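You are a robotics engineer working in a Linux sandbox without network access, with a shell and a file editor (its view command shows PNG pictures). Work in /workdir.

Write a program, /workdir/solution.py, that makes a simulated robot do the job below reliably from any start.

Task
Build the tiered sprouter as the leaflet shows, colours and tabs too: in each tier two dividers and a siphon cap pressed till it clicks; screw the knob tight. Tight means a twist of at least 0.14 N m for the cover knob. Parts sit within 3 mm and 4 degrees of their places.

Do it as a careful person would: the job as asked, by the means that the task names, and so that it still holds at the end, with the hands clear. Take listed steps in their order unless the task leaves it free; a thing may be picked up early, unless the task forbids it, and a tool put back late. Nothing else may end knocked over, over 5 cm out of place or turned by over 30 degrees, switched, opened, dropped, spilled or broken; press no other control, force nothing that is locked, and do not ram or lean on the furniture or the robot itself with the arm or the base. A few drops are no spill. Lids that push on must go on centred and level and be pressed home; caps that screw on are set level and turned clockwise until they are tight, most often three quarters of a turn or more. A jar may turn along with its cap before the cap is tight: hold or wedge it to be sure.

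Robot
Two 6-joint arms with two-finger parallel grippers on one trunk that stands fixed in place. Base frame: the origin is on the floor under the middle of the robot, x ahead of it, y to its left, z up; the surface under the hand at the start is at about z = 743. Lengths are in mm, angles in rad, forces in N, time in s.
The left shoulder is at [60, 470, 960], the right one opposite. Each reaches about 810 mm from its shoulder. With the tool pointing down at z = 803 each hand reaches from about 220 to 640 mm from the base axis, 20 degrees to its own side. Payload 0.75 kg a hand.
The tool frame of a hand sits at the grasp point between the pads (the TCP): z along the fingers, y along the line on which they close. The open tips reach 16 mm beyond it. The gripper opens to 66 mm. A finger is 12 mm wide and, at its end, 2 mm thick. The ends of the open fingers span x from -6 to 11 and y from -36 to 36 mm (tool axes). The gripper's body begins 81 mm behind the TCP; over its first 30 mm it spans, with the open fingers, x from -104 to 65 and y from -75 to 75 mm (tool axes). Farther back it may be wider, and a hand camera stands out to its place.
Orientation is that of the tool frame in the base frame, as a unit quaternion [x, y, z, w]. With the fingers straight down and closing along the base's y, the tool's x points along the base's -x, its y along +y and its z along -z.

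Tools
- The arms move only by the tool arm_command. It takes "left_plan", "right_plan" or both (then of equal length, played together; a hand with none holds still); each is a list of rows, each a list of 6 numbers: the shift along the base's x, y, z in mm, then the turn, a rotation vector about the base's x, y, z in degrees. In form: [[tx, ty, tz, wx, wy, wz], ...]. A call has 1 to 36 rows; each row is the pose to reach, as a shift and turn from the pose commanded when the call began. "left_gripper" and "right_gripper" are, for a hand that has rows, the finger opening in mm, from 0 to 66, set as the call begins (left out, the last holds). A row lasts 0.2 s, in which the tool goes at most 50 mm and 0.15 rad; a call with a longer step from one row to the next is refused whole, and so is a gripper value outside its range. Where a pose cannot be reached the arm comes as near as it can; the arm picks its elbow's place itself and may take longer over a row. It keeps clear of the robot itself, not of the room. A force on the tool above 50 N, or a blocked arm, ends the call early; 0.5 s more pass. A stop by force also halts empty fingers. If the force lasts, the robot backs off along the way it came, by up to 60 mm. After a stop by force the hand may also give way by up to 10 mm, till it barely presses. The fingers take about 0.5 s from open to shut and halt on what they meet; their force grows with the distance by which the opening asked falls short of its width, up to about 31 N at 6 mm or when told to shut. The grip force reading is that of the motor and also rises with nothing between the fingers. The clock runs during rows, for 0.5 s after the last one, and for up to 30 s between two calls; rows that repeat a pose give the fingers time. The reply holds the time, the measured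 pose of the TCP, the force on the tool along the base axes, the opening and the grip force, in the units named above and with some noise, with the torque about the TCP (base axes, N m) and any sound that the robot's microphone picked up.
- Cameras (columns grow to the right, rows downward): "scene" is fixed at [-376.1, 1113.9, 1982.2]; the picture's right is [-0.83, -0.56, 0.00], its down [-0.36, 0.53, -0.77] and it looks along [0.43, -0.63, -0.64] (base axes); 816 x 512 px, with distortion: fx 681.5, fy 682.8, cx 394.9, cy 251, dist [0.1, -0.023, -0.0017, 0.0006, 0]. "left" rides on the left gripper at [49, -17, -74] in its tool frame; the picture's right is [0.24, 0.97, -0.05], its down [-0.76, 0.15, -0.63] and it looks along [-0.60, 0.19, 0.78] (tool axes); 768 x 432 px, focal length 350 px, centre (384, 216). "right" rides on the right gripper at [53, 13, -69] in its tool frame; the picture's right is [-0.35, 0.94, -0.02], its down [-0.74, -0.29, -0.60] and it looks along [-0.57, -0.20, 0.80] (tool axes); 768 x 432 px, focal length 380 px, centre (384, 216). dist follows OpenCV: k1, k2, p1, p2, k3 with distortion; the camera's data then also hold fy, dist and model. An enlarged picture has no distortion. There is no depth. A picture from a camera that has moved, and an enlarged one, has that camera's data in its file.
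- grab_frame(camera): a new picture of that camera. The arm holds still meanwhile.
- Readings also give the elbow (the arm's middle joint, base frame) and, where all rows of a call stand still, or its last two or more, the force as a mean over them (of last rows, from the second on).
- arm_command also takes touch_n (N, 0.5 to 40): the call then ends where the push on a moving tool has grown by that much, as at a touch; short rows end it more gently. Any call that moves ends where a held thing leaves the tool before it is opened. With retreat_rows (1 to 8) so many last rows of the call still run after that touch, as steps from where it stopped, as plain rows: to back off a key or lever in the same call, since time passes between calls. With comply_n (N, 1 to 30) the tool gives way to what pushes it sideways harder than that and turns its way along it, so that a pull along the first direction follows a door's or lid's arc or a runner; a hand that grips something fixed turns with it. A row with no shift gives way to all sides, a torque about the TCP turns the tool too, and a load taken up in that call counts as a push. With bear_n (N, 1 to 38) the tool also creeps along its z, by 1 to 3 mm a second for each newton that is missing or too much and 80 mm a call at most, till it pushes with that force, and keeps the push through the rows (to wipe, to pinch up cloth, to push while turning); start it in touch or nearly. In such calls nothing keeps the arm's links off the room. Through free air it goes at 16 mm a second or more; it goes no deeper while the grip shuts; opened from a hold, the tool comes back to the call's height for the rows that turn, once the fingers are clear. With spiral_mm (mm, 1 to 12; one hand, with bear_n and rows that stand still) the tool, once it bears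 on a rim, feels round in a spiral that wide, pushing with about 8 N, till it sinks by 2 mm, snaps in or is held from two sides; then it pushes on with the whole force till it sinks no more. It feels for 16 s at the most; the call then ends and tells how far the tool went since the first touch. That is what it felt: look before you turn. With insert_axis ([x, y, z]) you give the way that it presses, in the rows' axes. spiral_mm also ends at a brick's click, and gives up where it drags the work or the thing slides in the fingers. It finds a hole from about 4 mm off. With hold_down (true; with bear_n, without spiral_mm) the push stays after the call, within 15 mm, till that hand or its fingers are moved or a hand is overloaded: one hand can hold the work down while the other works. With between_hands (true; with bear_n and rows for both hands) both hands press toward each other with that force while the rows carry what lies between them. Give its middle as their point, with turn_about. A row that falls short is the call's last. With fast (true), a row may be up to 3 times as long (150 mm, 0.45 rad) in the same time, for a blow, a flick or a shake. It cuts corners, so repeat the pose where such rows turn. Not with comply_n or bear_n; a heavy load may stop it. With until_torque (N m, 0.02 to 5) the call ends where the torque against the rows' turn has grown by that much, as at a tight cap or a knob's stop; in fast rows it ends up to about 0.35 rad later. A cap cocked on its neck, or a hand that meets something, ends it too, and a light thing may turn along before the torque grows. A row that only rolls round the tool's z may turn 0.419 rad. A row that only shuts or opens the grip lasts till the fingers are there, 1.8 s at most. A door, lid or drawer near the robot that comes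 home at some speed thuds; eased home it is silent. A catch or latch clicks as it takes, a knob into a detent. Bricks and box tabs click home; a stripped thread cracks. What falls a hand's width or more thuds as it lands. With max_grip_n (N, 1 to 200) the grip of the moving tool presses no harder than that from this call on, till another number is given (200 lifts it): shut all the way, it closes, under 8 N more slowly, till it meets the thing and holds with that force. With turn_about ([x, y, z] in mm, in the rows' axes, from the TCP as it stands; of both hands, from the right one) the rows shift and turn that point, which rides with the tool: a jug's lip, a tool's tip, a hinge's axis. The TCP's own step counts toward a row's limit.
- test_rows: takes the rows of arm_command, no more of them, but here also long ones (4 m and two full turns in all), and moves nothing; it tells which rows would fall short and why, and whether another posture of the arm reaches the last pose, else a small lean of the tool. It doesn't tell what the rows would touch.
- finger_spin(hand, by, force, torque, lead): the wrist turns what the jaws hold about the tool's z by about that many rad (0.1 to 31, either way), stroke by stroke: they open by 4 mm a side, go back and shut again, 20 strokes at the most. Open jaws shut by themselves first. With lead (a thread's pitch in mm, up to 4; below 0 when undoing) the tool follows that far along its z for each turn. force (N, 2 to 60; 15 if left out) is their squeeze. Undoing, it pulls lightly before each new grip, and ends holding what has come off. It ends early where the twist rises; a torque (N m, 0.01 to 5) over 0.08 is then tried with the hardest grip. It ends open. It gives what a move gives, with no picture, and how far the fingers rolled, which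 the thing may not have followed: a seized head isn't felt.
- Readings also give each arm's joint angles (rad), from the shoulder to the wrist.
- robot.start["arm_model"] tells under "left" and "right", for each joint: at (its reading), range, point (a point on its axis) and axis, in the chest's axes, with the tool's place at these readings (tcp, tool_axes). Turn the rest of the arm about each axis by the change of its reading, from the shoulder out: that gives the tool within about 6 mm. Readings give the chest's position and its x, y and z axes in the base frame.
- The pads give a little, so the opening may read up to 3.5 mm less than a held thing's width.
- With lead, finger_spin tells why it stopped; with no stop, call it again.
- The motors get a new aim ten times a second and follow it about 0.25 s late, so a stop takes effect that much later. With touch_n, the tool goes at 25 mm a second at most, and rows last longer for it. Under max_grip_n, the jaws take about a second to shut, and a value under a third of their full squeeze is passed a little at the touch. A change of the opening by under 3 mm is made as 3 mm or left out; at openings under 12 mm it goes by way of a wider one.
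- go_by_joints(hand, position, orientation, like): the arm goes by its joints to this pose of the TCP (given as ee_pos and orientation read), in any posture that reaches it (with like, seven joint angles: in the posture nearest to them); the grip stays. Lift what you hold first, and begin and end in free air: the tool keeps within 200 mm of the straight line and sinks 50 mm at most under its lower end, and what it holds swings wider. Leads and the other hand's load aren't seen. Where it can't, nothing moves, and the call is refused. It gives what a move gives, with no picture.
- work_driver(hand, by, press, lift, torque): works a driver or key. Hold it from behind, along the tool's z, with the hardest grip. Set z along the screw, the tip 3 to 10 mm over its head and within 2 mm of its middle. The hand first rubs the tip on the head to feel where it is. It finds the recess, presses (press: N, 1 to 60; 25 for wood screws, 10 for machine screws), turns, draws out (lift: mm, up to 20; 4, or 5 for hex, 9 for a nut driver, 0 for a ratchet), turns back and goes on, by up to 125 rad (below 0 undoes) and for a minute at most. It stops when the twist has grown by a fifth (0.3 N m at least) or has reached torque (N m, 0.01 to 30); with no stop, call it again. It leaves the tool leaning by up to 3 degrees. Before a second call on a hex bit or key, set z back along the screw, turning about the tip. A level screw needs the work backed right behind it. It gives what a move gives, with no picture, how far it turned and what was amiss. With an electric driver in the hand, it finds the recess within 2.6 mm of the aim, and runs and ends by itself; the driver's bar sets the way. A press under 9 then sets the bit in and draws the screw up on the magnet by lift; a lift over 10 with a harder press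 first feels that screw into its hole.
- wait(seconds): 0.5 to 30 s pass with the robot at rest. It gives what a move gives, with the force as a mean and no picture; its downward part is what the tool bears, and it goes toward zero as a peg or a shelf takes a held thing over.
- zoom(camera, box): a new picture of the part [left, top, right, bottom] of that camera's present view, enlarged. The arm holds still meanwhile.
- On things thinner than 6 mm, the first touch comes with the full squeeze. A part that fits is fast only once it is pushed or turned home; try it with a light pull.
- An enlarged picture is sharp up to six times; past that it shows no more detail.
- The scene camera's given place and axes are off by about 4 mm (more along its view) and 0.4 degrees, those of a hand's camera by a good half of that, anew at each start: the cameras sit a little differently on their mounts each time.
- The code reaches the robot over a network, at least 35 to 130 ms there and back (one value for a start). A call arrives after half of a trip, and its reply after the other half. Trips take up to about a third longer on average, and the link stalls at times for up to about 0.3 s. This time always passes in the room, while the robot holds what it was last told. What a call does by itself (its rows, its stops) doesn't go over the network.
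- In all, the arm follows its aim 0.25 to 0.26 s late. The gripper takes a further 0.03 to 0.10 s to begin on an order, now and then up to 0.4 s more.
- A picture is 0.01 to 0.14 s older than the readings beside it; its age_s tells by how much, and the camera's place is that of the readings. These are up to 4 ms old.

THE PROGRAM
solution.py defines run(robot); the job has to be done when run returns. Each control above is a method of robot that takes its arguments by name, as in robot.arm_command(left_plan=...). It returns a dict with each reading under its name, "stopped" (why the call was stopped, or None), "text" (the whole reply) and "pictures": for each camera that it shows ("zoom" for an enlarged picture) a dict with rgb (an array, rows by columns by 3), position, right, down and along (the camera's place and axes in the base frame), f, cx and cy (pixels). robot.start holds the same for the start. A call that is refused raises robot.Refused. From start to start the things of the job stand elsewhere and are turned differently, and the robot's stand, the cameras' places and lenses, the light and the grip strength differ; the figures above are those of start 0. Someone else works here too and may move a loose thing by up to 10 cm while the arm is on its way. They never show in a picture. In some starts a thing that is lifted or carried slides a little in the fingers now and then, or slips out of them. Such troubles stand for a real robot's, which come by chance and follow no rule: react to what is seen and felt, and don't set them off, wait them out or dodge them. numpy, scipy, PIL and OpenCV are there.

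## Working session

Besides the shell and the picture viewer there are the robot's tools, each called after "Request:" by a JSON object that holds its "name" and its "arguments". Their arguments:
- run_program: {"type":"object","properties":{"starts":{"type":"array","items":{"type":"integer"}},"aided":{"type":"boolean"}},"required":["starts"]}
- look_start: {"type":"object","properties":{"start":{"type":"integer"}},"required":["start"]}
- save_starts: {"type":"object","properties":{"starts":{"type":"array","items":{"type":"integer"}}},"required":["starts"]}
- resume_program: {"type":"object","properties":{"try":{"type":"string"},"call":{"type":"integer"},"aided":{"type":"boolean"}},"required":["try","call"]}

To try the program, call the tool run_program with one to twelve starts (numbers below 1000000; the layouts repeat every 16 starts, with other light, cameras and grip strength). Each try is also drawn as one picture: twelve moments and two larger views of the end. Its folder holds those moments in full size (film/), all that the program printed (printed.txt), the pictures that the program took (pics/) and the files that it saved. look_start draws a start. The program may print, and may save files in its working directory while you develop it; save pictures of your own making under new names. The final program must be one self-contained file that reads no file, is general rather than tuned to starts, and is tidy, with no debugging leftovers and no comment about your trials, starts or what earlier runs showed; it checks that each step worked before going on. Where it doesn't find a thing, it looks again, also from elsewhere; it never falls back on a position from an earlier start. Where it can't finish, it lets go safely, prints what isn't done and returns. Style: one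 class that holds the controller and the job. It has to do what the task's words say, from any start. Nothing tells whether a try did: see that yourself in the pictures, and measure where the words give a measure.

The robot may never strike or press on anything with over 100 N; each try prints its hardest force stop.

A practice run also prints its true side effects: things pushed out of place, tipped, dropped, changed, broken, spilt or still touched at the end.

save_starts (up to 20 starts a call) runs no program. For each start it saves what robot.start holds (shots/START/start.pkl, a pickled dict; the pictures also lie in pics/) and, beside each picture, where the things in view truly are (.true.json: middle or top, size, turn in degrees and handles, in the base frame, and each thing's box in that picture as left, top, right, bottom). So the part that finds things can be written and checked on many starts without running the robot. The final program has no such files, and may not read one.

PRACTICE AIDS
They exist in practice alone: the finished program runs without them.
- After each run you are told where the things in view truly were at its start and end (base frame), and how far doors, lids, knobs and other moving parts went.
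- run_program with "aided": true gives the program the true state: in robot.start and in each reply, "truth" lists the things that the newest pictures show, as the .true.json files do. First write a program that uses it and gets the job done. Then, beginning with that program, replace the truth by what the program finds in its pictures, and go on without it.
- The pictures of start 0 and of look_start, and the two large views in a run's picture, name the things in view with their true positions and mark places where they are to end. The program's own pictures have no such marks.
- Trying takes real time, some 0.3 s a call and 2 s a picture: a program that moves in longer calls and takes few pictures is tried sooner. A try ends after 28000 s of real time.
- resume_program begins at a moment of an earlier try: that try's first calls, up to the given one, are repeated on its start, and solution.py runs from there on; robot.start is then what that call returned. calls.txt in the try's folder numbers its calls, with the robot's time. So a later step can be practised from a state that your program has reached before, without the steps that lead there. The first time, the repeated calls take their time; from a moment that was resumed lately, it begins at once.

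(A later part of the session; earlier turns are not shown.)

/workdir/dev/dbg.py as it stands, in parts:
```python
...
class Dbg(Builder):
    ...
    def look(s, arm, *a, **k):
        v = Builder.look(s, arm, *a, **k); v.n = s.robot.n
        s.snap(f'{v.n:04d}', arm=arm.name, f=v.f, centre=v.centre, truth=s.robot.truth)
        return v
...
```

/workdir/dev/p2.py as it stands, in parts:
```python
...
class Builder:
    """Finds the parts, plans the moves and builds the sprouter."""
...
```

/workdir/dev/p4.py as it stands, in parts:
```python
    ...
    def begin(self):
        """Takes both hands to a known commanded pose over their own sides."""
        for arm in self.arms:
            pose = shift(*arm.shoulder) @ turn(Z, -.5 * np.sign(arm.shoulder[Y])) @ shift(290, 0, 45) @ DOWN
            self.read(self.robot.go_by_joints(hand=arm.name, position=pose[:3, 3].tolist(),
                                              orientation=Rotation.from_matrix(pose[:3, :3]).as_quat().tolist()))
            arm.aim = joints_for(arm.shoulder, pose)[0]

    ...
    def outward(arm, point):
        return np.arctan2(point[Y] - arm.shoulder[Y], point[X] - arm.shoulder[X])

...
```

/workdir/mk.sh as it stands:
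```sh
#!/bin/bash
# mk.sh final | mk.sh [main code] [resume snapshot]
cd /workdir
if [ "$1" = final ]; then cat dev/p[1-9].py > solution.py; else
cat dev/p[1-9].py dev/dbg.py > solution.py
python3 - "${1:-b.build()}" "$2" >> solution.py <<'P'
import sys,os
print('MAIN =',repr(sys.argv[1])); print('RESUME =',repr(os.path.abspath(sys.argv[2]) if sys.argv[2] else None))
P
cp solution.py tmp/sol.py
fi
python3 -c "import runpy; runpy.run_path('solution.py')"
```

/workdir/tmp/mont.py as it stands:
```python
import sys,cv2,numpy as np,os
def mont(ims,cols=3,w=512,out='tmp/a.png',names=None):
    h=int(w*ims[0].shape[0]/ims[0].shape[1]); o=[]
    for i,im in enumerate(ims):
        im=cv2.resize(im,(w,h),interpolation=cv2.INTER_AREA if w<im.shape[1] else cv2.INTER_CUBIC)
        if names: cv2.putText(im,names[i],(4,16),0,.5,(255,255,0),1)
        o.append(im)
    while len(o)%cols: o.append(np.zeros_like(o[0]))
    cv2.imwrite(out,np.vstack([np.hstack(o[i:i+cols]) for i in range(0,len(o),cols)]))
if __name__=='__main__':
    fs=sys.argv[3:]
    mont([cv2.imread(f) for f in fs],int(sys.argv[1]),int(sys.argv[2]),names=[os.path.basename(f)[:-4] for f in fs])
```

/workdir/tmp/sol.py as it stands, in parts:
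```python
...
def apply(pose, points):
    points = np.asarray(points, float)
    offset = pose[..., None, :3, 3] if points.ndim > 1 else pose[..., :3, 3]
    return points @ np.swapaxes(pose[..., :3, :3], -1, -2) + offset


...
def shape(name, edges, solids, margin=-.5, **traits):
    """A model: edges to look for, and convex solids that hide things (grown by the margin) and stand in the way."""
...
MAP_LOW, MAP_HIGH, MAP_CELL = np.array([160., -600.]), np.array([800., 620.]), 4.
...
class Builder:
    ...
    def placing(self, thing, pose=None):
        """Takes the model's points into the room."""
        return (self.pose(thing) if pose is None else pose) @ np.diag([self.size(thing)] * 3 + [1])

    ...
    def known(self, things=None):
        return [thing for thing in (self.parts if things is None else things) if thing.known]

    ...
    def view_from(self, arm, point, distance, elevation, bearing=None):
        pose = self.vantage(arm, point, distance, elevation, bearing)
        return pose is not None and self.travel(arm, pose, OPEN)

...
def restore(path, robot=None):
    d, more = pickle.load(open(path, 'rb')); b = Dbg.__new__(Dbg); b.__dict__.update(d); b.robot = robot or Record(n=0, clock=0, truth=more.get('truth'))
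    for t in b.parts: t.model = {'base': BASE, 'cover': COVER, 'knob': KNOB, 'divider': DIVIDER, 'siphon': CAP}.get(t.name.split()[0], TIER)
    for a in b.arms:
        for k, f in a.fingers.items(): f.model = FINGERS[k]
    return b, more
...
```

```bash
cd /workdir && for s in 0 1 19 7 10 14; do echo == $s; grep -E "^   (=|unk)|FAILED|Trace|END" runs/013_start$s/log.txt | cut -c1-130; done; grep -A60 inspect runs/013_start1/log.txt | cut -c1-140 | head -70
```

```text
== 0
  #34 inspect FAILED
   = green tier True at [494. 280. 776.] err [5.1 1.1 3.9] yaw -1.1 tilt 0.1/0 axis yaw 
   = yellow tier True at [ 375. -218.  776.] err [-0.6  1.2  4. ] yaw -0.9 tilt 0.0/0 axis yaw 
   = orange tier True at [ 533. -190.  777.] err [-1.5 -0.1  4.8] yaw -0.7 tilt 0.1/0 axis yaw 
   = cover False at [363. 256. 771.] err [4.6 3.  4.2] yaw -0.6 tilt 0.1/0 axis yaw 
   = base True at [464.  71. 771.] err [2.2 1.7 5.5] yaw -0.4 tilt 0.2/0 axis yaw 
   = divider 1 False at [ 414. -411.  768.] err [-3.3  3.   4.1] yaw -0.9 tilt 0.0/0 axis yaw 
   = divider 2 False at [ 413. -335.  768.] err [-1.2  1.9  4. ] yaw -1.0 tilt 0.0/0 axis yaw 
   = divider 3 False at [ 417. -365.  768.] err [-2.   1.7  3.9] yaw -0.2 tilt 0.0/0 axis yaw 
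   = divider 4 False at [ 555. -329.  768.] err [-0.4  1.2  4.3] yaw -0.9 tilt 0.0/0 axis yaw 
   = divider 5 False at [ 553. -376.  768.] err [-0.8  1.3  4.3] yaw -0.2 tilt 0.0/0 axis yaw 
   = divider 6 False at [ 569. -400.  768.] err [-1.2  1.6  3.8] yaw -0.3 tilt 0.0/0 axis yaw 
   = siphon cap 1 True at [491. 399. 763.] err [7.6 0.3 2.6] tilt 90.5/90 axis yaw 29
   = siphon cap 2 True at [489. 464. 763.] err [7.8 1.  3.3] tilt 88.9/90 axis yaw 115
   = siphon cap 3 True at [348. 434. 760.] err [8.  2.9 0.5] tilt 91.0/90 axis yaw -36
   = knob False at [291. 355. 765.] err [6.4 3.3 4.1] tilt 175.1/0 axis yaw 4
   unknown []
END 34 77.7 cpu 24.435368578
== 1
  #38 search FAILED
  #56 inspect FAILED
   = green tier True at [ 521. -266.  765.] err [ 1.3 -4.5  3.5] yaw -0.4 tilt 0.1/0 axis yaw 
   = yellow tier True at [ 371. -263.  765.] err [ 1.1 -2.7  4.4] yaw -0.5 tilt 0.0/0 axis yaw 
   = orange tier True at [366. 158. 765.] err [ 1.4 -7.7  5.2] yaw 0.3 tilt 0.0/0 axis yaw 
   = cover False at [488. 156. 761.] err [-18.6  10.4   5.6] yaw -0.3 tilt 0.0/0 axis yaw 
   = divider 1 False at [ 352. -415.  757.] err [ 1.9 -2.3  4.8] yaw -0.9 tilt 0.1/0 axis yaw 
   = divider 2 False at [362. -16. 757.] err [ 12.4 397.    4.9] yaw -79.0 tilt 0.1/0 axis yaw 
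   = divider 3 False at [419.  38. 757.] err [-73.9 444.4   4.8] yaw 0.9 tilt 0.0/0 axis yaw 
   = divider 4 False at [ 493. -405.  757.] err [-0.4  0.6  4.8] yaw -0.4 tilt 0.0/0 axis yaw 
   = divider 5 False at [ 525. -432.  756.] err [-1.4  1.   4.3] yaw -0.0 tilt 0.0/0 axis yaw 
   = divider 6 False at [ 345. -461.  756.] err [1.6 1.8 4.2] yaw -0.6 tilt 0.0/0 axis yaw 
   = siphon cap 1 True at [574. 259. 746.] err [-16.5   6.   -1. ] tilt 91.8/90 axis yaw 60
   = siphon cap 2 True at [285. 377. 749.] err [-18.9   6.    9.7] tilt 92.9/89 axis yaw 71
   = siphon cap 3 True at [544. 375. 740.] err [-18.8   4.8   1.5] tilt 92.7/90 axis yaw 30
   = knob False at [403. 379. 756.] err [-16.8   7.5   6.6] tilt 178.6/0 axis yaw -118
   unknown ['base']
END 56 137.4 cpu 41.653861462
== 19
  #26 inspect FAILED
  #36 inspect FAILED
   = green tier True at [ 461. -213.  771.] err [-11.8 -17.8   5.7] yaw -2.4 tilt 0.1/0 axis yaw 
   = yellow tier True at [447. 358. 770.] err [ 0.9 10.2  5.5] yaw 0.3 tilt 0.1/0 axis yaw 
   = orange tier True at [ 601. -212.  771.] err [ -6.4 -20.6   5.9] yaw -2.3 tilt 0.1/0 axis yaw 
   = cover False at [474. 210. 767.] err [ 0.3 13.7  7.1] yaw 0.0 tilt 0.0/0 axis yaw 
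   = base True at [437.  25. 762.] err [ 4.1 13.7  4.5] yaw 0.8 tilt 0.1/0 axis yaw 
   = divider 1 False at [ 465. -478.  763.] err [-23.  -15.9   5.7] yaw -2.0 tilt 0.0/0 axis yaw 
   = divider 2 False at [ 666. -361.  763.] err [ 1.7 21.3  5.7] yaw 0.6 tilt 0.0/0 axis yaw 
   = divider 3 False at [ 490. -432.  762.] err [-17.6 -18.9   5.5] yaw -1.9 tilt 0.0/0 axis yaw 
   = divider 4 False at [ 630. -384.  762.] err [-12.  -23.    5.2] yaw -1.9 tilt 0.0/0 axis yaw 
   = divider 5 False at [ 487. -399.  762.] err [-15.7 -18.5   4.8] yaw -1.9 tilt 0.0/0 axis yaw 
   = divider 6 False at [ 653. -406.  762.] err [-11.3 -24.3   5.1] yaw -2.2 tilt 0.0/0 axis yaw 
   = siphon cap 1 True at [416. 455. 749.] err [ 1.5 11.3  5.4] tilt 90.6/89 axis yaw -25
   = siphon cap 2 False at [312. 137. 757.] err [-5.8 -4.5  5.4] tilt 90.3/90 axis yaw -6
   = siphon cap 3 True at [565. 395. 750.] err [ 2.2 11.6  6.4] tilt 90.9/90 axis yaw -74
   = knob False at [250. 403. 757.] err [ 1.6 12.1  6.8] tilt 71.5/43 axis yaw -149
   unknown []
END 36 90.5 cpu 28.818746561
== 7
  #42 inspect FAILED
  #50 inspect FAILED
   = green tier True at [ 538. -303.  771.] err [-2.1 -0.4  0. ] yaw 0.4 tilt 0.0/0 axis yaw 
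   = yellow tier True at [ 376. -288.  771.] err [-0.7  2.8 -0.2] yaw -0.4 tilt 0.1/0 axis yaw 
   = orange tier True at [629. 203. 771.] err [ 3.  25.6 -1.3] yaw -0.2 tilt 0.0/0 axis yaw 
   = cover False at [476. 201. 767.] err [-0.3 26.9  0.1] yaw 0.0 tilt 0.1/0 axis yaw 
   = base True at [524.  -5. 763.] err [ 4.  22.8 -0.7] yaw 0.6 tilt 0.1/0 axis yaw 
   = divider 1 False at [579.  49. 763.] err [ 49.5 457.7   0. ] yaw -41.0 tilt 0.0/0 axis yaw 
   = divider 2 False at [ 531. -408.  763.] err [ 2.   0.8 -0. ] yaw -0.1 tilt 0.0/0 axis yaw 
   = divider 3 False at [ 364. -421.  763.] err [-0.9 -0.4 -0.3] yaw 0.3 tilt 0.0/0 axis yaw 
   = divider 4 False at [ 546. -456.  763.] err [ 2.1 -0.7 -0.5] yaw 0.2 tilt 0.0/0 axis yaw 
   = divider 5 False at [ 527. -501.  762.] err [ 3.  -1.1 -0.6] yaw 0.4 tilt 0.0/0 axis yaw 
   = divider 6 False at [ 371. -465.  763.] err [-0.5 -0.7 -0.5] yaw -0.2 tilt 0.0/0 axis yaw 
   = siphon cap 1 True at [723. 326. 753.] err [ 4.6 25.4  2.3] tilt 90.7/90 axis yaw 45
   = siphon cap 2 True at [449. 334. 758.] err [ 1.8 27.2 -2.3] tilt 89.3/90 axis yaw -101
   = siphon cap 3 False at [443. 313. 762.] err [-4.1  5.5  1.9] tilt 89.4/90 axis yaw 81
   = knob False at [401. 448. 753.] err [ 0.8 28.  -0.3] tilt 178.5/0 axis yaw -18
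   unknown []
END 50 112.7 cpu 29.014376007
== 10
  #36 inspect FAILED
  #46 inspect FAILED
  #54 inspect FAILED
  #62 inspect FAILED
   = green tier True at [418. 162. 776.] err [ 5.1 -7.5  7.4] yaw 7.4 tilt 0.0/0 axis yaw 
   = yellow tier True at [554. 144. 777.] err [5.4 6.7 7.7] yaw 8.2 tilt 0.0/0 axis yaw 
   = orange tier True at [ 430. -292.  776.] err [-23.8  -3.1   6.3] yaw -7.5 tilt 0.0/0 axis yaw 
   = cover False at [ 317. -275.  772.] err [0.8 5.4 7. ] yaw -7.3 tilt 0.0/0 axis yaw 
   = base False at [374. -79. 769.] err [ 13.6 -18.6   5.6] yaw -173.1 tilt 0.0/0 axis yaw 
   = divider 1 False at [ 420. -459.  768.] err [-13.4  24.5   6.2] yaw -0.0 tilt 0.0/0 axis yaw 
   = divider 2 False at [ 430. -421.  767.] err [-42.   -2.3   4.8] yaw -7.5 tilt 0.0/0 axis yaw 
   = divider 3 False at [ 446. -414.  768.] err [-25.7   4.7   6.3] yaw -7.8 tilt 0.0/0 axis yaw 
   = divider 4 False at [ 401. -472.  768.] err [-32.2  10.7   6.2] yaw -7.2 tilt 0.0/0 axis yaw 
   = divider 5 False at [ 268. -464.  768.] err [-30.9 -13.2   6.3] yaw -24.7 tilt 0.0/0 axis yaw 
   = divider 6 False at [289. -54. 768.] err [-14.2 360.7   6.3] yaw 67.6 tilt 0.0/0 axis yaw 
   = siphon cap 1 True at [670. 229. 763.] err [ 2.4 -0.7 13.6] tilt 85.9/90 axis yaw 162
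   = siphon cap 2 False at [395. 337. 755.] err [-17.  -11.6  -1.7] tilt 89.7/90 axis yaw -68
   = siphon cap 3 False at [431. 349. 762.] err [19.3 -0.   5.1] tilt 91.3/90 axis yaw -68
   = knob False at [413. 342. 766.] err [29.3  4.6  6.7] tilt 0.8/0 axis yaw 34
   unknown []
END 62 146.1 cpu 31.620752756
== 14
  #38 search FAILED
   = green tier True at [274. 291. 774.] err [ 0.4 11.8  9.7] yaw -1.1 tilt 0.0/0 axis yaw 
   = yellow tier True at [ 528. -146.  774.] err [-5.1  6.6  9.7] yaw -0.8 tilt 0.1/0 axis yaw 
   = orange tier True at [ 394. -143.  773.] err [-0.1  7.5  9.1] yaw -0.6 tilt 0.0/0 axis yaw 
   = cover False at [425. 310. 769.] err [-2.6  3.9 10.4] yaw -1.4 tilt 0.1/0 axis yaw 
   = base True at [367.  79. 768.] err [-5.7 10.1 11.1] yaw -1.5 tilt 0.1/0 axis yaw 
   = divider 1 False at [334.  27. 766.] err [-66.4 286.   10.2] yaw -70.8 tilt 0.0/0 axis yaw 
   = divider 2 False at [ 398. -249.  766.] err [-2.   9.6 10.1] yaw -0.8 tilt 0.0/0 axis yaw 
   = divider 3 False at [ 561. -243.  766.] err [-5.8  8.3 10. ] yaw -0.7 tilt 0.0/0 axis yaw 
   = divider 4 False at [ 555. -280.  766.] err [-6.   8.7  9.7] yaw -0.8 tilt 0.0/0 axis yaw 
   = divider 5 False at [ 552. -302.  766.] err [-6.9  9.3  9.7] yaw -0.5 tilt 0.0/0 axis yaw 
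   = divider 6 False at [ 403. -318.  766.] err [-3.4 10.3  9.7] yaw -0.2 tilt 0.0/0 axis yaw 
   = siphon cap 1 True at [455. 490. 756.] err [1.8 6.1 4. ] tilt 91.1/90 axis yaw 42
   = siphon cap 2 True at [235. 421. 753.] err [-0.   9.3  1.3] tilt 95.3/90 axis yaw -78
   = siphon cap 3 True at [331. 484. 754.] err [1.8 7.1 1.9] tilt 89.6/90 axis yaw 106
   unknown ['knob']
END 48 106.4 cpu 25.140378142
#38 t=104 cpu=40 inspect siphon cap 1
#38 t=104 cpu=40 view_from left [574.04, 260.43, 754.87] 170 62 -0.39
  #[40] l siphon cap 1: q 0.10 sc 0.13 sh 0.73 su 1 s 1.042 at [572. 263. 757.] err [-19.   10.1  10.3] tilt 1.3/90
  #[40] l siphon cap 1: q 0.70 sc 0.73 sh 1.00 su 3 s 1.043 at [578. 261. 749.] err [-13.4   8.1   2.2] tilt 88.4/90
  #[40] l siphon cap 1: q 0.01 sc 0.01 sh 1.00 su 1 s 1.042 at [571. 264. 758.] err [-20.2  10.6  11.4] tilt 179.8/90
  #[40] l siphon cap 1: q 0.60 sc 0.63 sh 0.88 su 3 s 1.043 at [578. 261. 748.] err [-13.2   8.    1.4] tilt 91.9/90
#40 t=107 cpu=40 view_from left [574.04, 260.43, 754.87] 170 62 0.51
  #[42] l siphon cap 1: q 0.54 sc 0.59 sh 0.73 su 21 s 1.043 at [575. 258. 752.] err [-15.9   5.    5.2] tilt 12.2/90
  #[42] l siphon cap 1: q 0.71 sc 0.76 sh 1.00 su 4 s 1.044 at [577. 259. 748.] err [-13.8   5.6   1. ] tilt 92.0/90
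  #[42] l siphon cap 1: q 0.40 sc 0.43 sh 1.00 su 20 s 1.043 at [575. 258. 751.] err [-15.9   4.8   3.8] tilt 168.4/90
  #[42] l siphon cap 1: q 0.51 sc 0.59 sh 0.80 su 18 s 1.044 at [577. 259. 747.] err [-13.5   5.9   0.5] tilt 100.8/90
#42 t=110 cpu=40 inspect siphon cap 2
#42 t=110 cpu=40 view_from left [287.03, 380.18, 751.15] 170 62 -0.38
  #[44] l siphon cap 2: q 0.17 sc 0.22 sh 0.73 su 2 s 1.043 at [281. 379. 760.] err [-23.2   7.5  21.1] tilt 1.5/89
  #[44] l siphon cap 2: q 0.64 sc 0.67 sh 1.00 su 4 s 1.044 at [287. 378. 749.] err [-16.6   6.7  10.1] tilt 92.4/89
  #[44] l siphon cap 2: q 0.10 sc 0.13 sh 1.00 su 2 s 1.043 at [281. 379. 759.] err [-23.3   7.6  19.5] tilt 178.4/89
  #[44] l siphon cap 2: q 0.75 sc 0.79 sh 1.00 su 4 s 1.045 at [287. 377. 748.] err [-16.6   6.3   9.2] tilt 93.1/89
#44 t=114 cpu=40 inspect siphon cap 3
#44 t=114 cpu=40 view_from left [530.29, 380.15, 754.23] 170 62 -0.19
  #[46] l siphon cap 3: q 0.56 sc 0.60 sh 0.74 su 32 s 1.044 at [538. 377. 756.] err [-25.4   7.3  16.6] tilt 16.1/90
  #[46] l siphon cap 3: q 0.75 sc 0.79 sh 1.00 su 8 s 1.046 at [545. 376. 741.] err [-18.2   6.4   2. ] tilt 91.9/90
  #[46] l siphon cap 3: q 0.34 sc 0.38 sh 1.00 su 28 s 1.045 at [538. 377. 752.] err [-24.8   6.8  13.5] tilt 165.2/90
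  #[46] l siphon cap 3: q 0.70 sc 0.75 sh 0.80 su 8 s 1.045 at [543. 376. 743.] err [-19.9   6.1   4.4] tilt 95.3/90
#46 t=117 cpu=41 view_from left [530.29, 380.15, 754.23] 170 62 0.71
  #[48] l siphon cap 3: q 0.55 sc 0.60 sh 0.75 su 4 s 1.046 at [541. 373. 749.] err [-22.3   2.6  10.1] tilt 4.3/90
  #[48] l siphon cap 3: q 0.83 sc 0.86 sh 1.00 su 9 s 1.047 at [544. 375. 740.] err [-18.9   4.8   1.4] tilt 92.7/90
  #[48] l siphon cap 3: q 0.35 sc 0.38 sh 1.00 su 2 s 1.046 at [539. 372. 751.] err [-24.1   1.6  12.4] tilt 178.0/90
  #[48] l siphon cap 3: q 0.59 sc 0.73 sh 0.78 su 7 s 1.046 at [542. 374. 742.] err [-20.7   3.7   3.3] tilt 85.7/90
#48 t=120 cpu=41 inspect knob
#48 t=120 cpu=41 view_from left [403.6, 379.62, 752.08] 170 62 -0.26
  #[50] l knob: q 0.59 sc 0.67 sh 1.00 su 0 s 1.047 at [402. 378. 754.] err [-18.5   6.5   5.5] tilt 8.5/0
  #[50] l knob: q 0.37 sc 0.44 sh 1.00 su 8 s 1.047 at [403. 378. 750.] err [-16.8   5.7   1.2] tilt 116.1/0
  #[50] l knob: q 0.58 sc 0.65 sh 1.00 su 1 s 1.046 at [401. 379. 757.] err [-18.9   6.5   7.8] tilt 169.3/0
  #[50] l knob: q 0.35 sc 0.38 sh 1.00 su 2 s 1.047 at [402. 380. 756.] err [-17.8   7.6   7.3] tilt 77.7/0
#50 t=123 cpu=41 view_from left [403.6, 379.62, 752.08] 170 62 0.64
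  #[52] l knob: q 0.34 sc 0.38 sh 1.00 su 6 s 1.047 at [405. 380. 751.] err [-15.    7.7   2.2] tilt 33.7/0
  #[52] l knob: q 0.31 sc 0.40 sh 1.00 su 4 s 1.047 at [406. 381. 750.] err [-13.9   9.    1. ] tilt 84.5/0
  #[52] l knob: q 0.33 sc 0.47 sh 1.00 su 0 s 1.047 at [403. 377. 756.] err [-17.4   5.1   6.8] tilt 177.2/0
  #[52] l knob: q 0.37 sc 0.48 sh 1.00 su 7 s 1.047 at [406. 380. 747.] err [-14.2   8.4  -2.1] tilt 97.2/0
#52 t=127 cpu=41 view_from left [403.6, 379.62, 752.08] 170 62 -1.16
  #[54] l knob: q 0.74 sc 0.80 sh 1.00 su 0 s 1.047 at [403. 379. 753.] err [-16.8   7.3   4.1] tilt 1.3/0
  #[54] l knob: q 0.57 sc 0.63 sh 1.00 su 8 s 1.047 at [402. 381. 756.] err [-18.4   8.9   7. ] tilt 120.8/0
  #[54] l knob: q 0.75 sc 0.81 sh 1.00 su 0 s 1.046 at [403. 379. 756.] err [-16.8   7.5   6.6] tilt 178.6/0
  #[54] l knob: q 0.59 sc 0.65 sh 1.00 su 8 s 1.047 at [404. 379. 754.] err [-16.4   7.1   5.3] tilt 60.5/0
#54 t=131 cpu=41 view_from left [403.6, 379.62, 752.08] 170 62 1.54
  #[56] l knob: q 0.13 sc 0.23 sh 1.00 su 0 s 1.047 at [405. 378. 754.] err [-15.5   5.9   4.7] tilt 1.2/0
  #[56] l knob: q 0.37 sc 0.49 sh 1.00 su 8 s 1.046 at [405. 385. 747.] err [-15.4  12.6  -1.7] tilt 84.5/0
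  #[56] l knob: q 0.29 sc 0.47 sh 1.00 su 0 s 1.046 at [404. 378. 756.] err [-15.5   5.6   7.2] tilt 178.2/0
  #[56] l knob: q 0.37 sc 0.46 sh 1.00 su 6 s 1.047 at [404. 382. 748.] err [-15.6  10.2  -1.3] tilt 96.8/0
  #56 inspect FAILED
   = green tier True at [ 521. -266.  765.] err [ 1.3 -4.5  3.5] yaw -0.4 tilt 0.1/0 axis yaw 
   = yellow tier True at [ 371. -263.  765.] err [ 1.1 -2.7  4.4] yaw -0.5 tilt 0.0/0 axis yaw 
   = orange tier True at [366. 158. 765.] err [ 1.4 -7.7  5.2] yaw 0.3 tilt 0.0/0 axis yaw 
   = cover False at [488. 156. 761.] err [-18.6  10.4   5.6] yaw -0.3 tilt 0.0/0 axis yaw 
   = divider 1 False at [ 352. -415.  757.] err [ 1.9 -2.3  4.8] yaw -0.9 tilt 0.1/0 axis yaw 
   = divider 2 False at [362. -16. 757.] err [ 12.4 397.    4.9] yaw -79.0 tilt 0.1/0 axis yaw 
   = divider 3 False at [419.  38. 757.] err [-73.9 444.4   4.8] yaw 0.9 tilt 0.0/0 axis yaw 
   = divider 4 False at [ 493. -405.  757.] err [-0.4  0.6  4.8] yaw -0.4 tilt 0.0/0 axis yaw 
   = divider 5 False at [ 525. -432.  756.] err [-1.4  1.   4.3] yaw -0.0 tilt 0.0/0 axis yaw 
   = divider 6 False at [ 345. -461.  756.] err [1.6 1.8 4.2] yaw -0.6 tilt 0.0/0 axis yaw 
   = siphon cap 1 True at [574. 259. 746.] err [-16.5   6.   -1. ] tilt 91.8/90 axis yaw 60
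   = siphon cap 2 True at [285. 377. 749.] err [-18.9   6.    9.7] tilt 92.9/89 axis yaw 71
   = siphon cap 3 True at [544. 375. 740.] err [-18.8   4.8   1.5] tilt 92.7/90 axis yaw 30
   = knob False at [403. 379. 756.] err [-16.8   7.5   6.6] tilt 178.6/0 axis yaw -118
   unknown ['base']
END 56 137.4 cpu 41.653861462
```

```bash
cd /workdir && cat > tmp/gm.py <<'E'
import sys,glob,os; os.environ['OFFLINE']='1'; sys.path.insert(0,'tmp')
from sol import *
from mont import mont
def gmap(b):
    v=b.ground_votes; im=np.zeros(v.shape[1:]+(3,),'u1'); k=v.argmax(0); s=v.sum(0)>0
    im[s&(k==0)]=(0,0,160); im[s&(k==1)]=(150,150,150); im[s&(k==2)]=(90,170,220)
    im=cv2.resize(im,None,fx=2,fy=2,interpolation=0)
    for t in b.known():
        p=(apply(b.placing(t),t.model.corners)[:,:2]-MAP_LOW)/MAP_CELL*2
        cv2.polylines(im,[cv2.convexHull(p[:,::-1].astype('i4'))],True,(255,255,0))
    return im
if __name__=='__main__':
    ims=[gmap(restore(glob.glob(d+'/snap/end*')[0])[0])[::-1,::-1].copy() for d in sys.argv[1:]]
    mont(ims,2,610,names=sys.argv[1:])
E
python3 tmp/gm.py runs/013_start*
```

```text
(no output)
```

View /workdir/tmp/a.png

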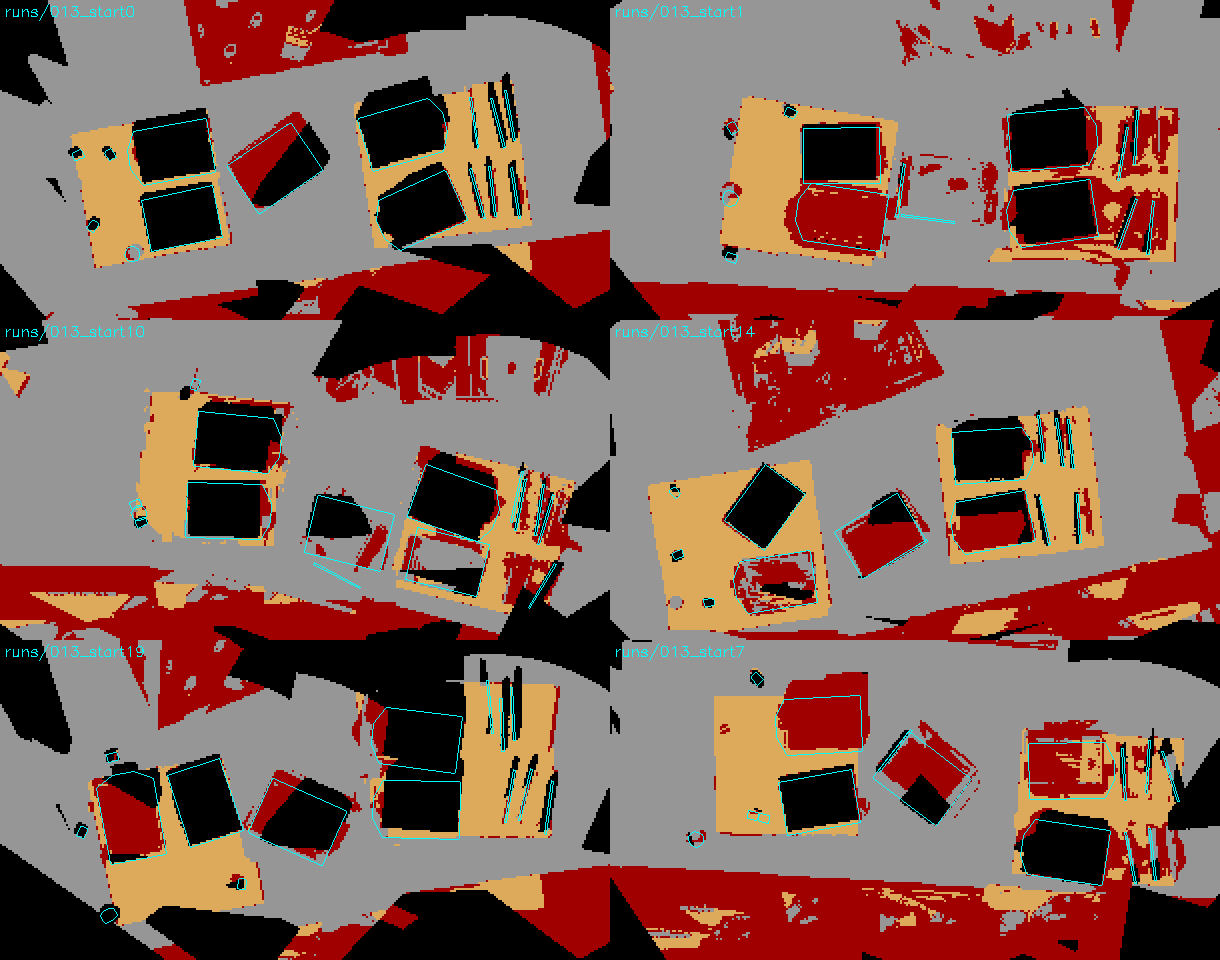

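```bash
cd /workdir && ls runs/013_start1/pics | head -70 | tr '\n' ' '; grep base runs/013_start1/log.txt | cut -c1-140 | head; python3 tmp/mont.py 3 512 runs/013_start1/ov/{0004,0008,0014,0040,0042,0044,0050,0052,0056}.jpg runs/013_start19/ov/{0030,0032,0036}.jpg
```

```text
000_left.json 000_left.png 000_right.json 000_right.png 000_scene.json 000_scene.png 005_left.json 005_left.png 008_right.json 008_right.png 011_left.json 011_left.png 014_right.json 014_right.png 017_left.json 017_left.png 020_right.json 020_right.png 023_left.json 023_left.png 025_left.json 025_left.png 028_left.json 028_left.png 031_left.json 031_left.png 033_left.json 033_left.png 036_left.json 036_left.png 038_right.json 038_right.png 041_right.json 041_right.png 043_right.json 043_right.png 046_right.json 046_right.png 049_right.json 049_right.png 052_right.json 052_right.png 054_zoom.json 054_zoom.png 057_zoom.json 057_zoom.png 059_zoom.json 059_zoom.png 062_zoom.json 062_zoom.png 064_zoom.json 064_zoom.png 067_zoom.json 067_zoom.png 069_zoom.json 069_zoom.png 072_zoom.json 072_zoom.png 074_zoom.json 074_zoom.png   #[6] r base: q 0.39 sc 0.53 sh 0.70 su 3 s 0.984 at [742. -65. 771.] err [326.9 -11.8  18.4] yaw -77.1 tilt 0.0/0
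  #[6] r base: q 0.81 sc 0.87 sh 0.59 su 5 s 0.953 at [416. -65. 776.] err [  1.5 -12.   22.6] yaw 0.4 tilt 0.0/0
  #[6] r base: q 0.65 sc 0.80 sh 0.53 su 10 s 0.973 at [ 732. -266.  773.] err [ 317.1 -213.1   20.1] yaw 11.8 tilt 0.0/0
  #[8] l base: q 0.58 sc 0.62 sh 0.91 su 5 s 0.975 at [715. -46. 775.] err [300.4   7.5  22. ] yaw 8.2 tilt 0.0/0
  #[8] l base: q 0.82 sc 0.90 sh 0.76 su 77 s 0.977 at [419. -31. 778.] err [ 4.5 22.1 25.2] yaw -2.8 tilt 0.0/0
  #[8] l base: q 0.25 sc 0.37 sh 0.88 su 6 s 0.967 at [ 730. -214.  776.] err [ 315.3 -160.8   23.1] yaw -82.7 tilt 0.0/0
  #[10] r base: q 0.14 sc 0.24 sh 0.24 su 0 s 1.009 at [535. -85. 768.] err [120.2 -32.   15.2] yaw -31.6 tilt 0.0/0
  #[10] r base: q 0.73 sc 0.81 sh 0.55 su 5 s 1.009 at [ 763. -340.  769.] err [ 347.9 -287.2   15.6] yaw -86.3 tilt 0.0/0
  #[14] r base: q 0.33 sc 0.44 sh 0.76 su 1 s 1.013 at [416. -84. 764.] err [  1.4 -30.8  11.1] yaw 6.4 tilt 0.0/0
  #[14] r base: q 0.08 sc 0.13 sh 0.72 su 25 s 1.017 at [285.   9. 764.] err [-130.4   62.1   11.1] yaw 10.1 tilt 0.0/0
```

View /workdir/tmp/a.png

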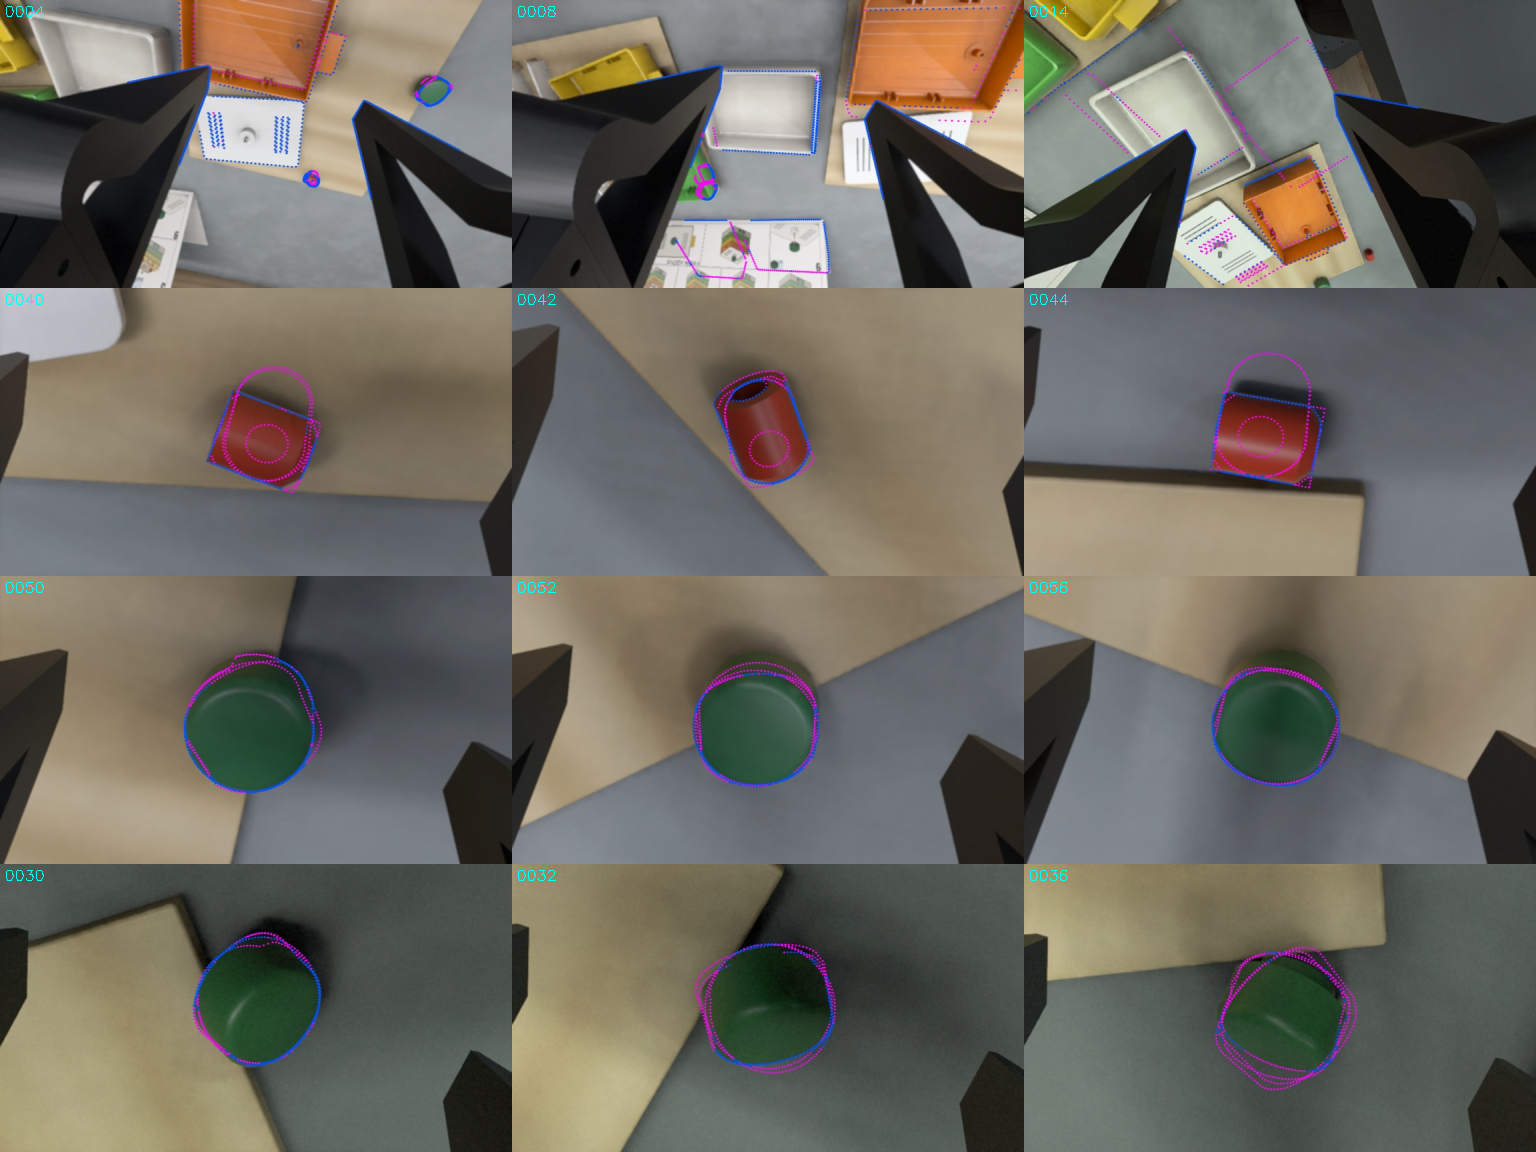

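```bash
cd /workdir && for s in 1 10 7; do echo == $s; grep -E "\] . (base|cover|.* tier)" runs/013_start$s/log.txt | grep -v "at \[ \?7" | cut -c1-130 | sed 's/ at \[[^]]*\]//' | head -17; done
```

```text
== 1
  #[4] l orange tier: q 0.86 sc 0.48 sh 0.53 su 0 s 1.010 err [-7.7 12.5 13.3] yaw -1.3 tilt 0.0/0
  #[4] l cover: q 0.84 sc 0.87 sh 0.94 su 2 s 0.996 err [-16.   13.7  15.6] yaw -0.7 tilt 0.0/0
  #[6] r green tier: q 0.73 sc 0.48 sh 0.74 su 4 s 0.981 err [-7.7 11.2 18.6] yaw 179.7 tilt 0.0/0
  #[6] r yellow tier: q 0.95 sc 0.63 sh 0.90 su 1 s 0.977 err [ 3.  -4.9 18.8] yaw -0.1 tilt 0.0/0
  #[6] r orange tier: q 0.81 sc 0.53 sh 0.31 su 7 s 0.941 err [ -3.6 -80.2  24.9] yaw -178.8 tilt 0.0/0
  #[6] r base: q 0.81 sc 0.87 sh 0.59 su 5 s 0.953 err [  1.5 -12.   22.6] yaw 0.4 tilt 0.0/0
  #[8] l orange tier: q 0.60 sc 0.58 sh 0.74 su 8 s 0.982 err [ 6.7 -0.6 16.4] yaw 1.0 tilt 0.0/0
  #[8] l base: q 0.82 sc 0.90 sh 0.76 su 77 s 0.977 err [ 4.5 22.1 25.2] yaw -2.8 tilt 0.0/0
  #[10] r green tier: q 0.64 sc 0.60 sh 0.55 su 14 s 1.004 err [-3.1 -6.6 14. ] yaw -0.4 tilt 0.1/0
  #[10] r yellow tier: q 0.95 sc 0.65 sh 0.59 su 27 s 1.009 err [ 1.8 -5.2 14.9] yaw -0.4 tilt 0.0/0
  #[10] r base: q 0.14 sc 0.24 sh 0.24 su 0 s 1.009 err [120.2 -32.   15.2] yaw -31.6 tilt 0.0/0
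  #[12] l cover: q 0.47 sc 0.52 sh 0.71 su 10 s 1.020 err [-17.2  11.8  11.7] yaw -0.2 tilt 0.0/0
  #[14] r cover: q 0.25 sc 0.32 sh 0.94 su 11 s 0.999 err [-15.8  13.3  14.9] yaw 0.3 tilt 0.0/0
  #[14] r orange tier: q 0.91 sc 0.75 sh 0.93 su 13 s 1.014 err [  2.  -15.3  11.8] yaw 0.3 tilt 0.0/0
  #[14] r base: q 0.33 sc 0.44 sh 0.76 su 1 s 1.013 err [  1.4 -30.8  11.1] yaw 6.4 tilt 0.0/0
  #[14] r base: q 0.08 sc 0.13 sh 0.72 su 25 s 1.017 err [-130.4   62.1   11.1] yaw 10.1 tilt 0.0/0
  #[14] r base: q 0.18 sc 0.27 sh 0.32 su 26 s 1.008 err [111.3 -47.8  11.6] yaw -79.6 tilt 0.0/0
== 10
  #[4] l green tier: q 0.74 sc 0.56 sh 0.85 su 1 s 1.014 err [  4.9 -10.4   3.1] yaw 8.1 tilt 0.0/0
  #[4] l yellow tier: q 0.86 sc 0.66 sh 0.93 su 2 s 1.025 err [8.3 4.5 2.4] yaw 8.6 tilt 0.0/0
  #[6] r orange tier: q 0.84 sc 0.58 sh 0.79 su 3 s 1.014 err [-24.7  -5.4   1.5] yaw -6.7 tilt 0.0/0
  #[6] r cover: q 0.19 sc 0.26 sh 1.00 su 4 s 1.027 err [350.5 135.2   0.3] yaw 4.9 tilt 0.0/0
  #[6] r cover: q 0.99 sc 0.99 sh 0.43 su 24 s 1.005 err [-17.4  14.5   6.8] yaw -7.5 tilt 0.0/0
  #[6] r cover: q 0.28 sc 0.35 sh 0.42 su 8 s 1.028 err [ 57.8 230.    0. ] yaw -23.1 tilt 0.0/0
  #[6] r base: q 0.58 sc 0.72 sh 0.59 su 25 s 0.994 err [315.6 -77.2   5.6] yaw -155.9 tilt 0.0/0
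  #[6] r base: q 0.77 sc 0.85 sh 0.44 su 1 s 1.012 err [ -70.8 -210.4    1.5] yaw -172.6 tilt 0.0/0
  #[8] l green tier: q 0.14 sc 0.30 sh 0.74 su 9 s 1.011 err [  5.1 -10.    5.2] yaw 7.5 tilt 0.0/0
  #[8] l cover: q 0.32 sc 0.34 sh 0.92 su 3 s 1.003 err [ 61.8 226.3   4.1] yaw 82.1 tilt 0.0/0
  #[8] l base: q 0.84 sc 0.90 sh 0.72 su 8 s 1.002 err [ 14.7 -18.1   5.7] yaw -172.9 tilt 0.0/0
  #[10] r orange tier: q 0.92 sc 0.71 sh 0.54 su 31 s 0.984 err [-30.7  -6.6   9.6] yaw -3.5 tilt 0.0/0
  #[10] r cover: q 0.04 sc 0.07 sh 0.89 su 14 s 0.986 err [245.4 -88.5   9.3] yaw 8.9 tilt 0.0/0
  #[10] r cover: q 0.25 sc 0.35 sh 1.00 su 31 s 1.029 err [359.4 -93.9   2.4] yaw 4.8 tilt 0.1/0
  #[12] l green tier: q 0.12 sc 0.19 sh 0.60 su 1 s 1.004 err [ 5.5 -9.2  6.8] yaw 7.9 tilt 0.0/0
  #[14] r green tier: q 0.17 sc 0.20 sh 0.69 su 13 s 1.012 err [ 4.8 -9.   4.7] yaw 6.9 tilt 0.0/0
  #[14] r base: q 0.15 sc 0.17 sh 0.90 su 11 s 0.995 err [  9.  -16.2   6.6] yaw -173.8 tilt 0.0/0
== 7
  #[4] l orange tier: q 0.66 sc 0.72 sh 0.94 su 7 s 0.999 err [ 2.  16.4  1. ] yaw -3.9 tilt 0.0/0
  #[4] l cover: q 0.88 sc 0.90 sh 1.00 su 14 s 1.001 err [ 6.4 23.6  0.1] yaw -0.7 tilt 0.0/0
  #[4] l base: q 0.92 sc 0.94 sh 0.47 su 12 s 0.982 err [ 7.2 24.4  6.6] yaw -1.0 tilt 0.0/0
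  #[4] l base: q 0.26 sc 0.30 sh 0.90 su 27 s 0.863 err [282.3 115.2  14.9] yaw 38.0 tilt 0.0/0
  #[6] r green tier: q 0.78 sc 0.63 sh 0.52 su 10 s 0.968 err [ 1.7 -6.5  4.9] yaw -3.9 tilt 0.0/0
  #[6] r yellow tier: q 0.96 sc 0.60 sh 0.79 su 1 s 0.991 err [-0.2  0.3  2.1] yaw -2.7 tilt 0.0/0
  #[6] r base: q 0.78 sc 0.80 sh 0.47 su 3 s 0.971 err [23.4  9.   5.1] yaw -1.7 tilt 0.0/0
  #[8] l cover: q 1.00 sc 1.00 sh 0.64 su 4 s 1.000 err [ 4.1 23.7  0.8] yaw -0.3 tilt 0.0/0
  #[8] l green tier: q 0.33 sc 0.31 sh 0.91 su 5 s 0.994 err [ 2.2 52.1  5.2] yaw -174.0 tilt 0.0/0
  #[8] l base: q 0.95 sc 0.97 sh 0.78 su 16 s 1.003 err [ 5.1 23.4  5.1] yaw 0.7 tilt 0.0/0
  #[10] r yellow tier: q 0.84 sc 0.53 sh 0.51 su 3 s 1.003 err [0.2 0.2 5.1] yaw -0.4 tilt 0.0/0
  #[10] r green tier: q 0.82 sc 0.80 sh 0.50 su 43 s 1.006 err [9.8 1.  6. ] yaw -0.1 tilt 0.1/0
  #[12] l cover: q 0.52 sc 0.57 sh 1.00 su 2 s 1.010 err [ 2.  25.2  3.2] yaw -0.2 tilt 0.0/0
  #[12] l base: q 0.59 sc 0.72 sh 0.89 su 13 s 0.985 err [ 4.9 26.2 10.3] yaw 0.5 tilt 0.1/0
  #[12] l orange tier: q 0.94 sc 0.75 sh 0.93 su 1 s 1.001 err [ 1.6 28.4  4.4] yaw 0.3 tilt 0.0/0
  #[14] r cover: q 0.24 sc 0.31 sh 0.98 su 8 s 1.010 err [ 0.4 24.2  1.2] yaw -0.2 tilt 0.0/0
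  #[16] l cover: q 0.94 sc 0.95 sh 0.48 su 5 s 1.006 err [ 2.3 25.9  4. ] yaw -0.2 tilt 0.1/0
```

```bash
cd /workdir && cat > tmp/main.txt <<'E'
b.begin(); album=[]
def shot(arm):
    v=Builder.look(b,arm); album.append(({k:x for k,x in b.reply.items() if k not in ('pictures','truth')},arm.name,v.rgb.round().astype('u1'),v.f,v.centre))
for arm in b.arms:
    sg=np.sign(arm.shoulder[1])
    for x,y,d,e,sw in ((430,210,340,70,0),(450,230,260,62,.9),(440,140,330,60,-.9),(420,0,330,65,0),(430,0,280,55,.9),(400,10,300,60,-.7),(340,400,300,75,0),(570,380,300,70,0)):
        p=np.array([x,sg*y,750.])
        if b.view_from(arm,p,d,e,b.outward(arm,p)+sg*sw): shot(arm)
pickle.dump((b.robot.start,album,b.robot.truth),open('album.pkl','wb'))
E
sed -i 's/exec(MAIN, globals(), {.b.: b})/exec(MAIN, {**globals(), "b": b})/' dev/dbg.py; ./mk.sh "$(cat tmp/main.txt)"
```

```text
(no output)
```

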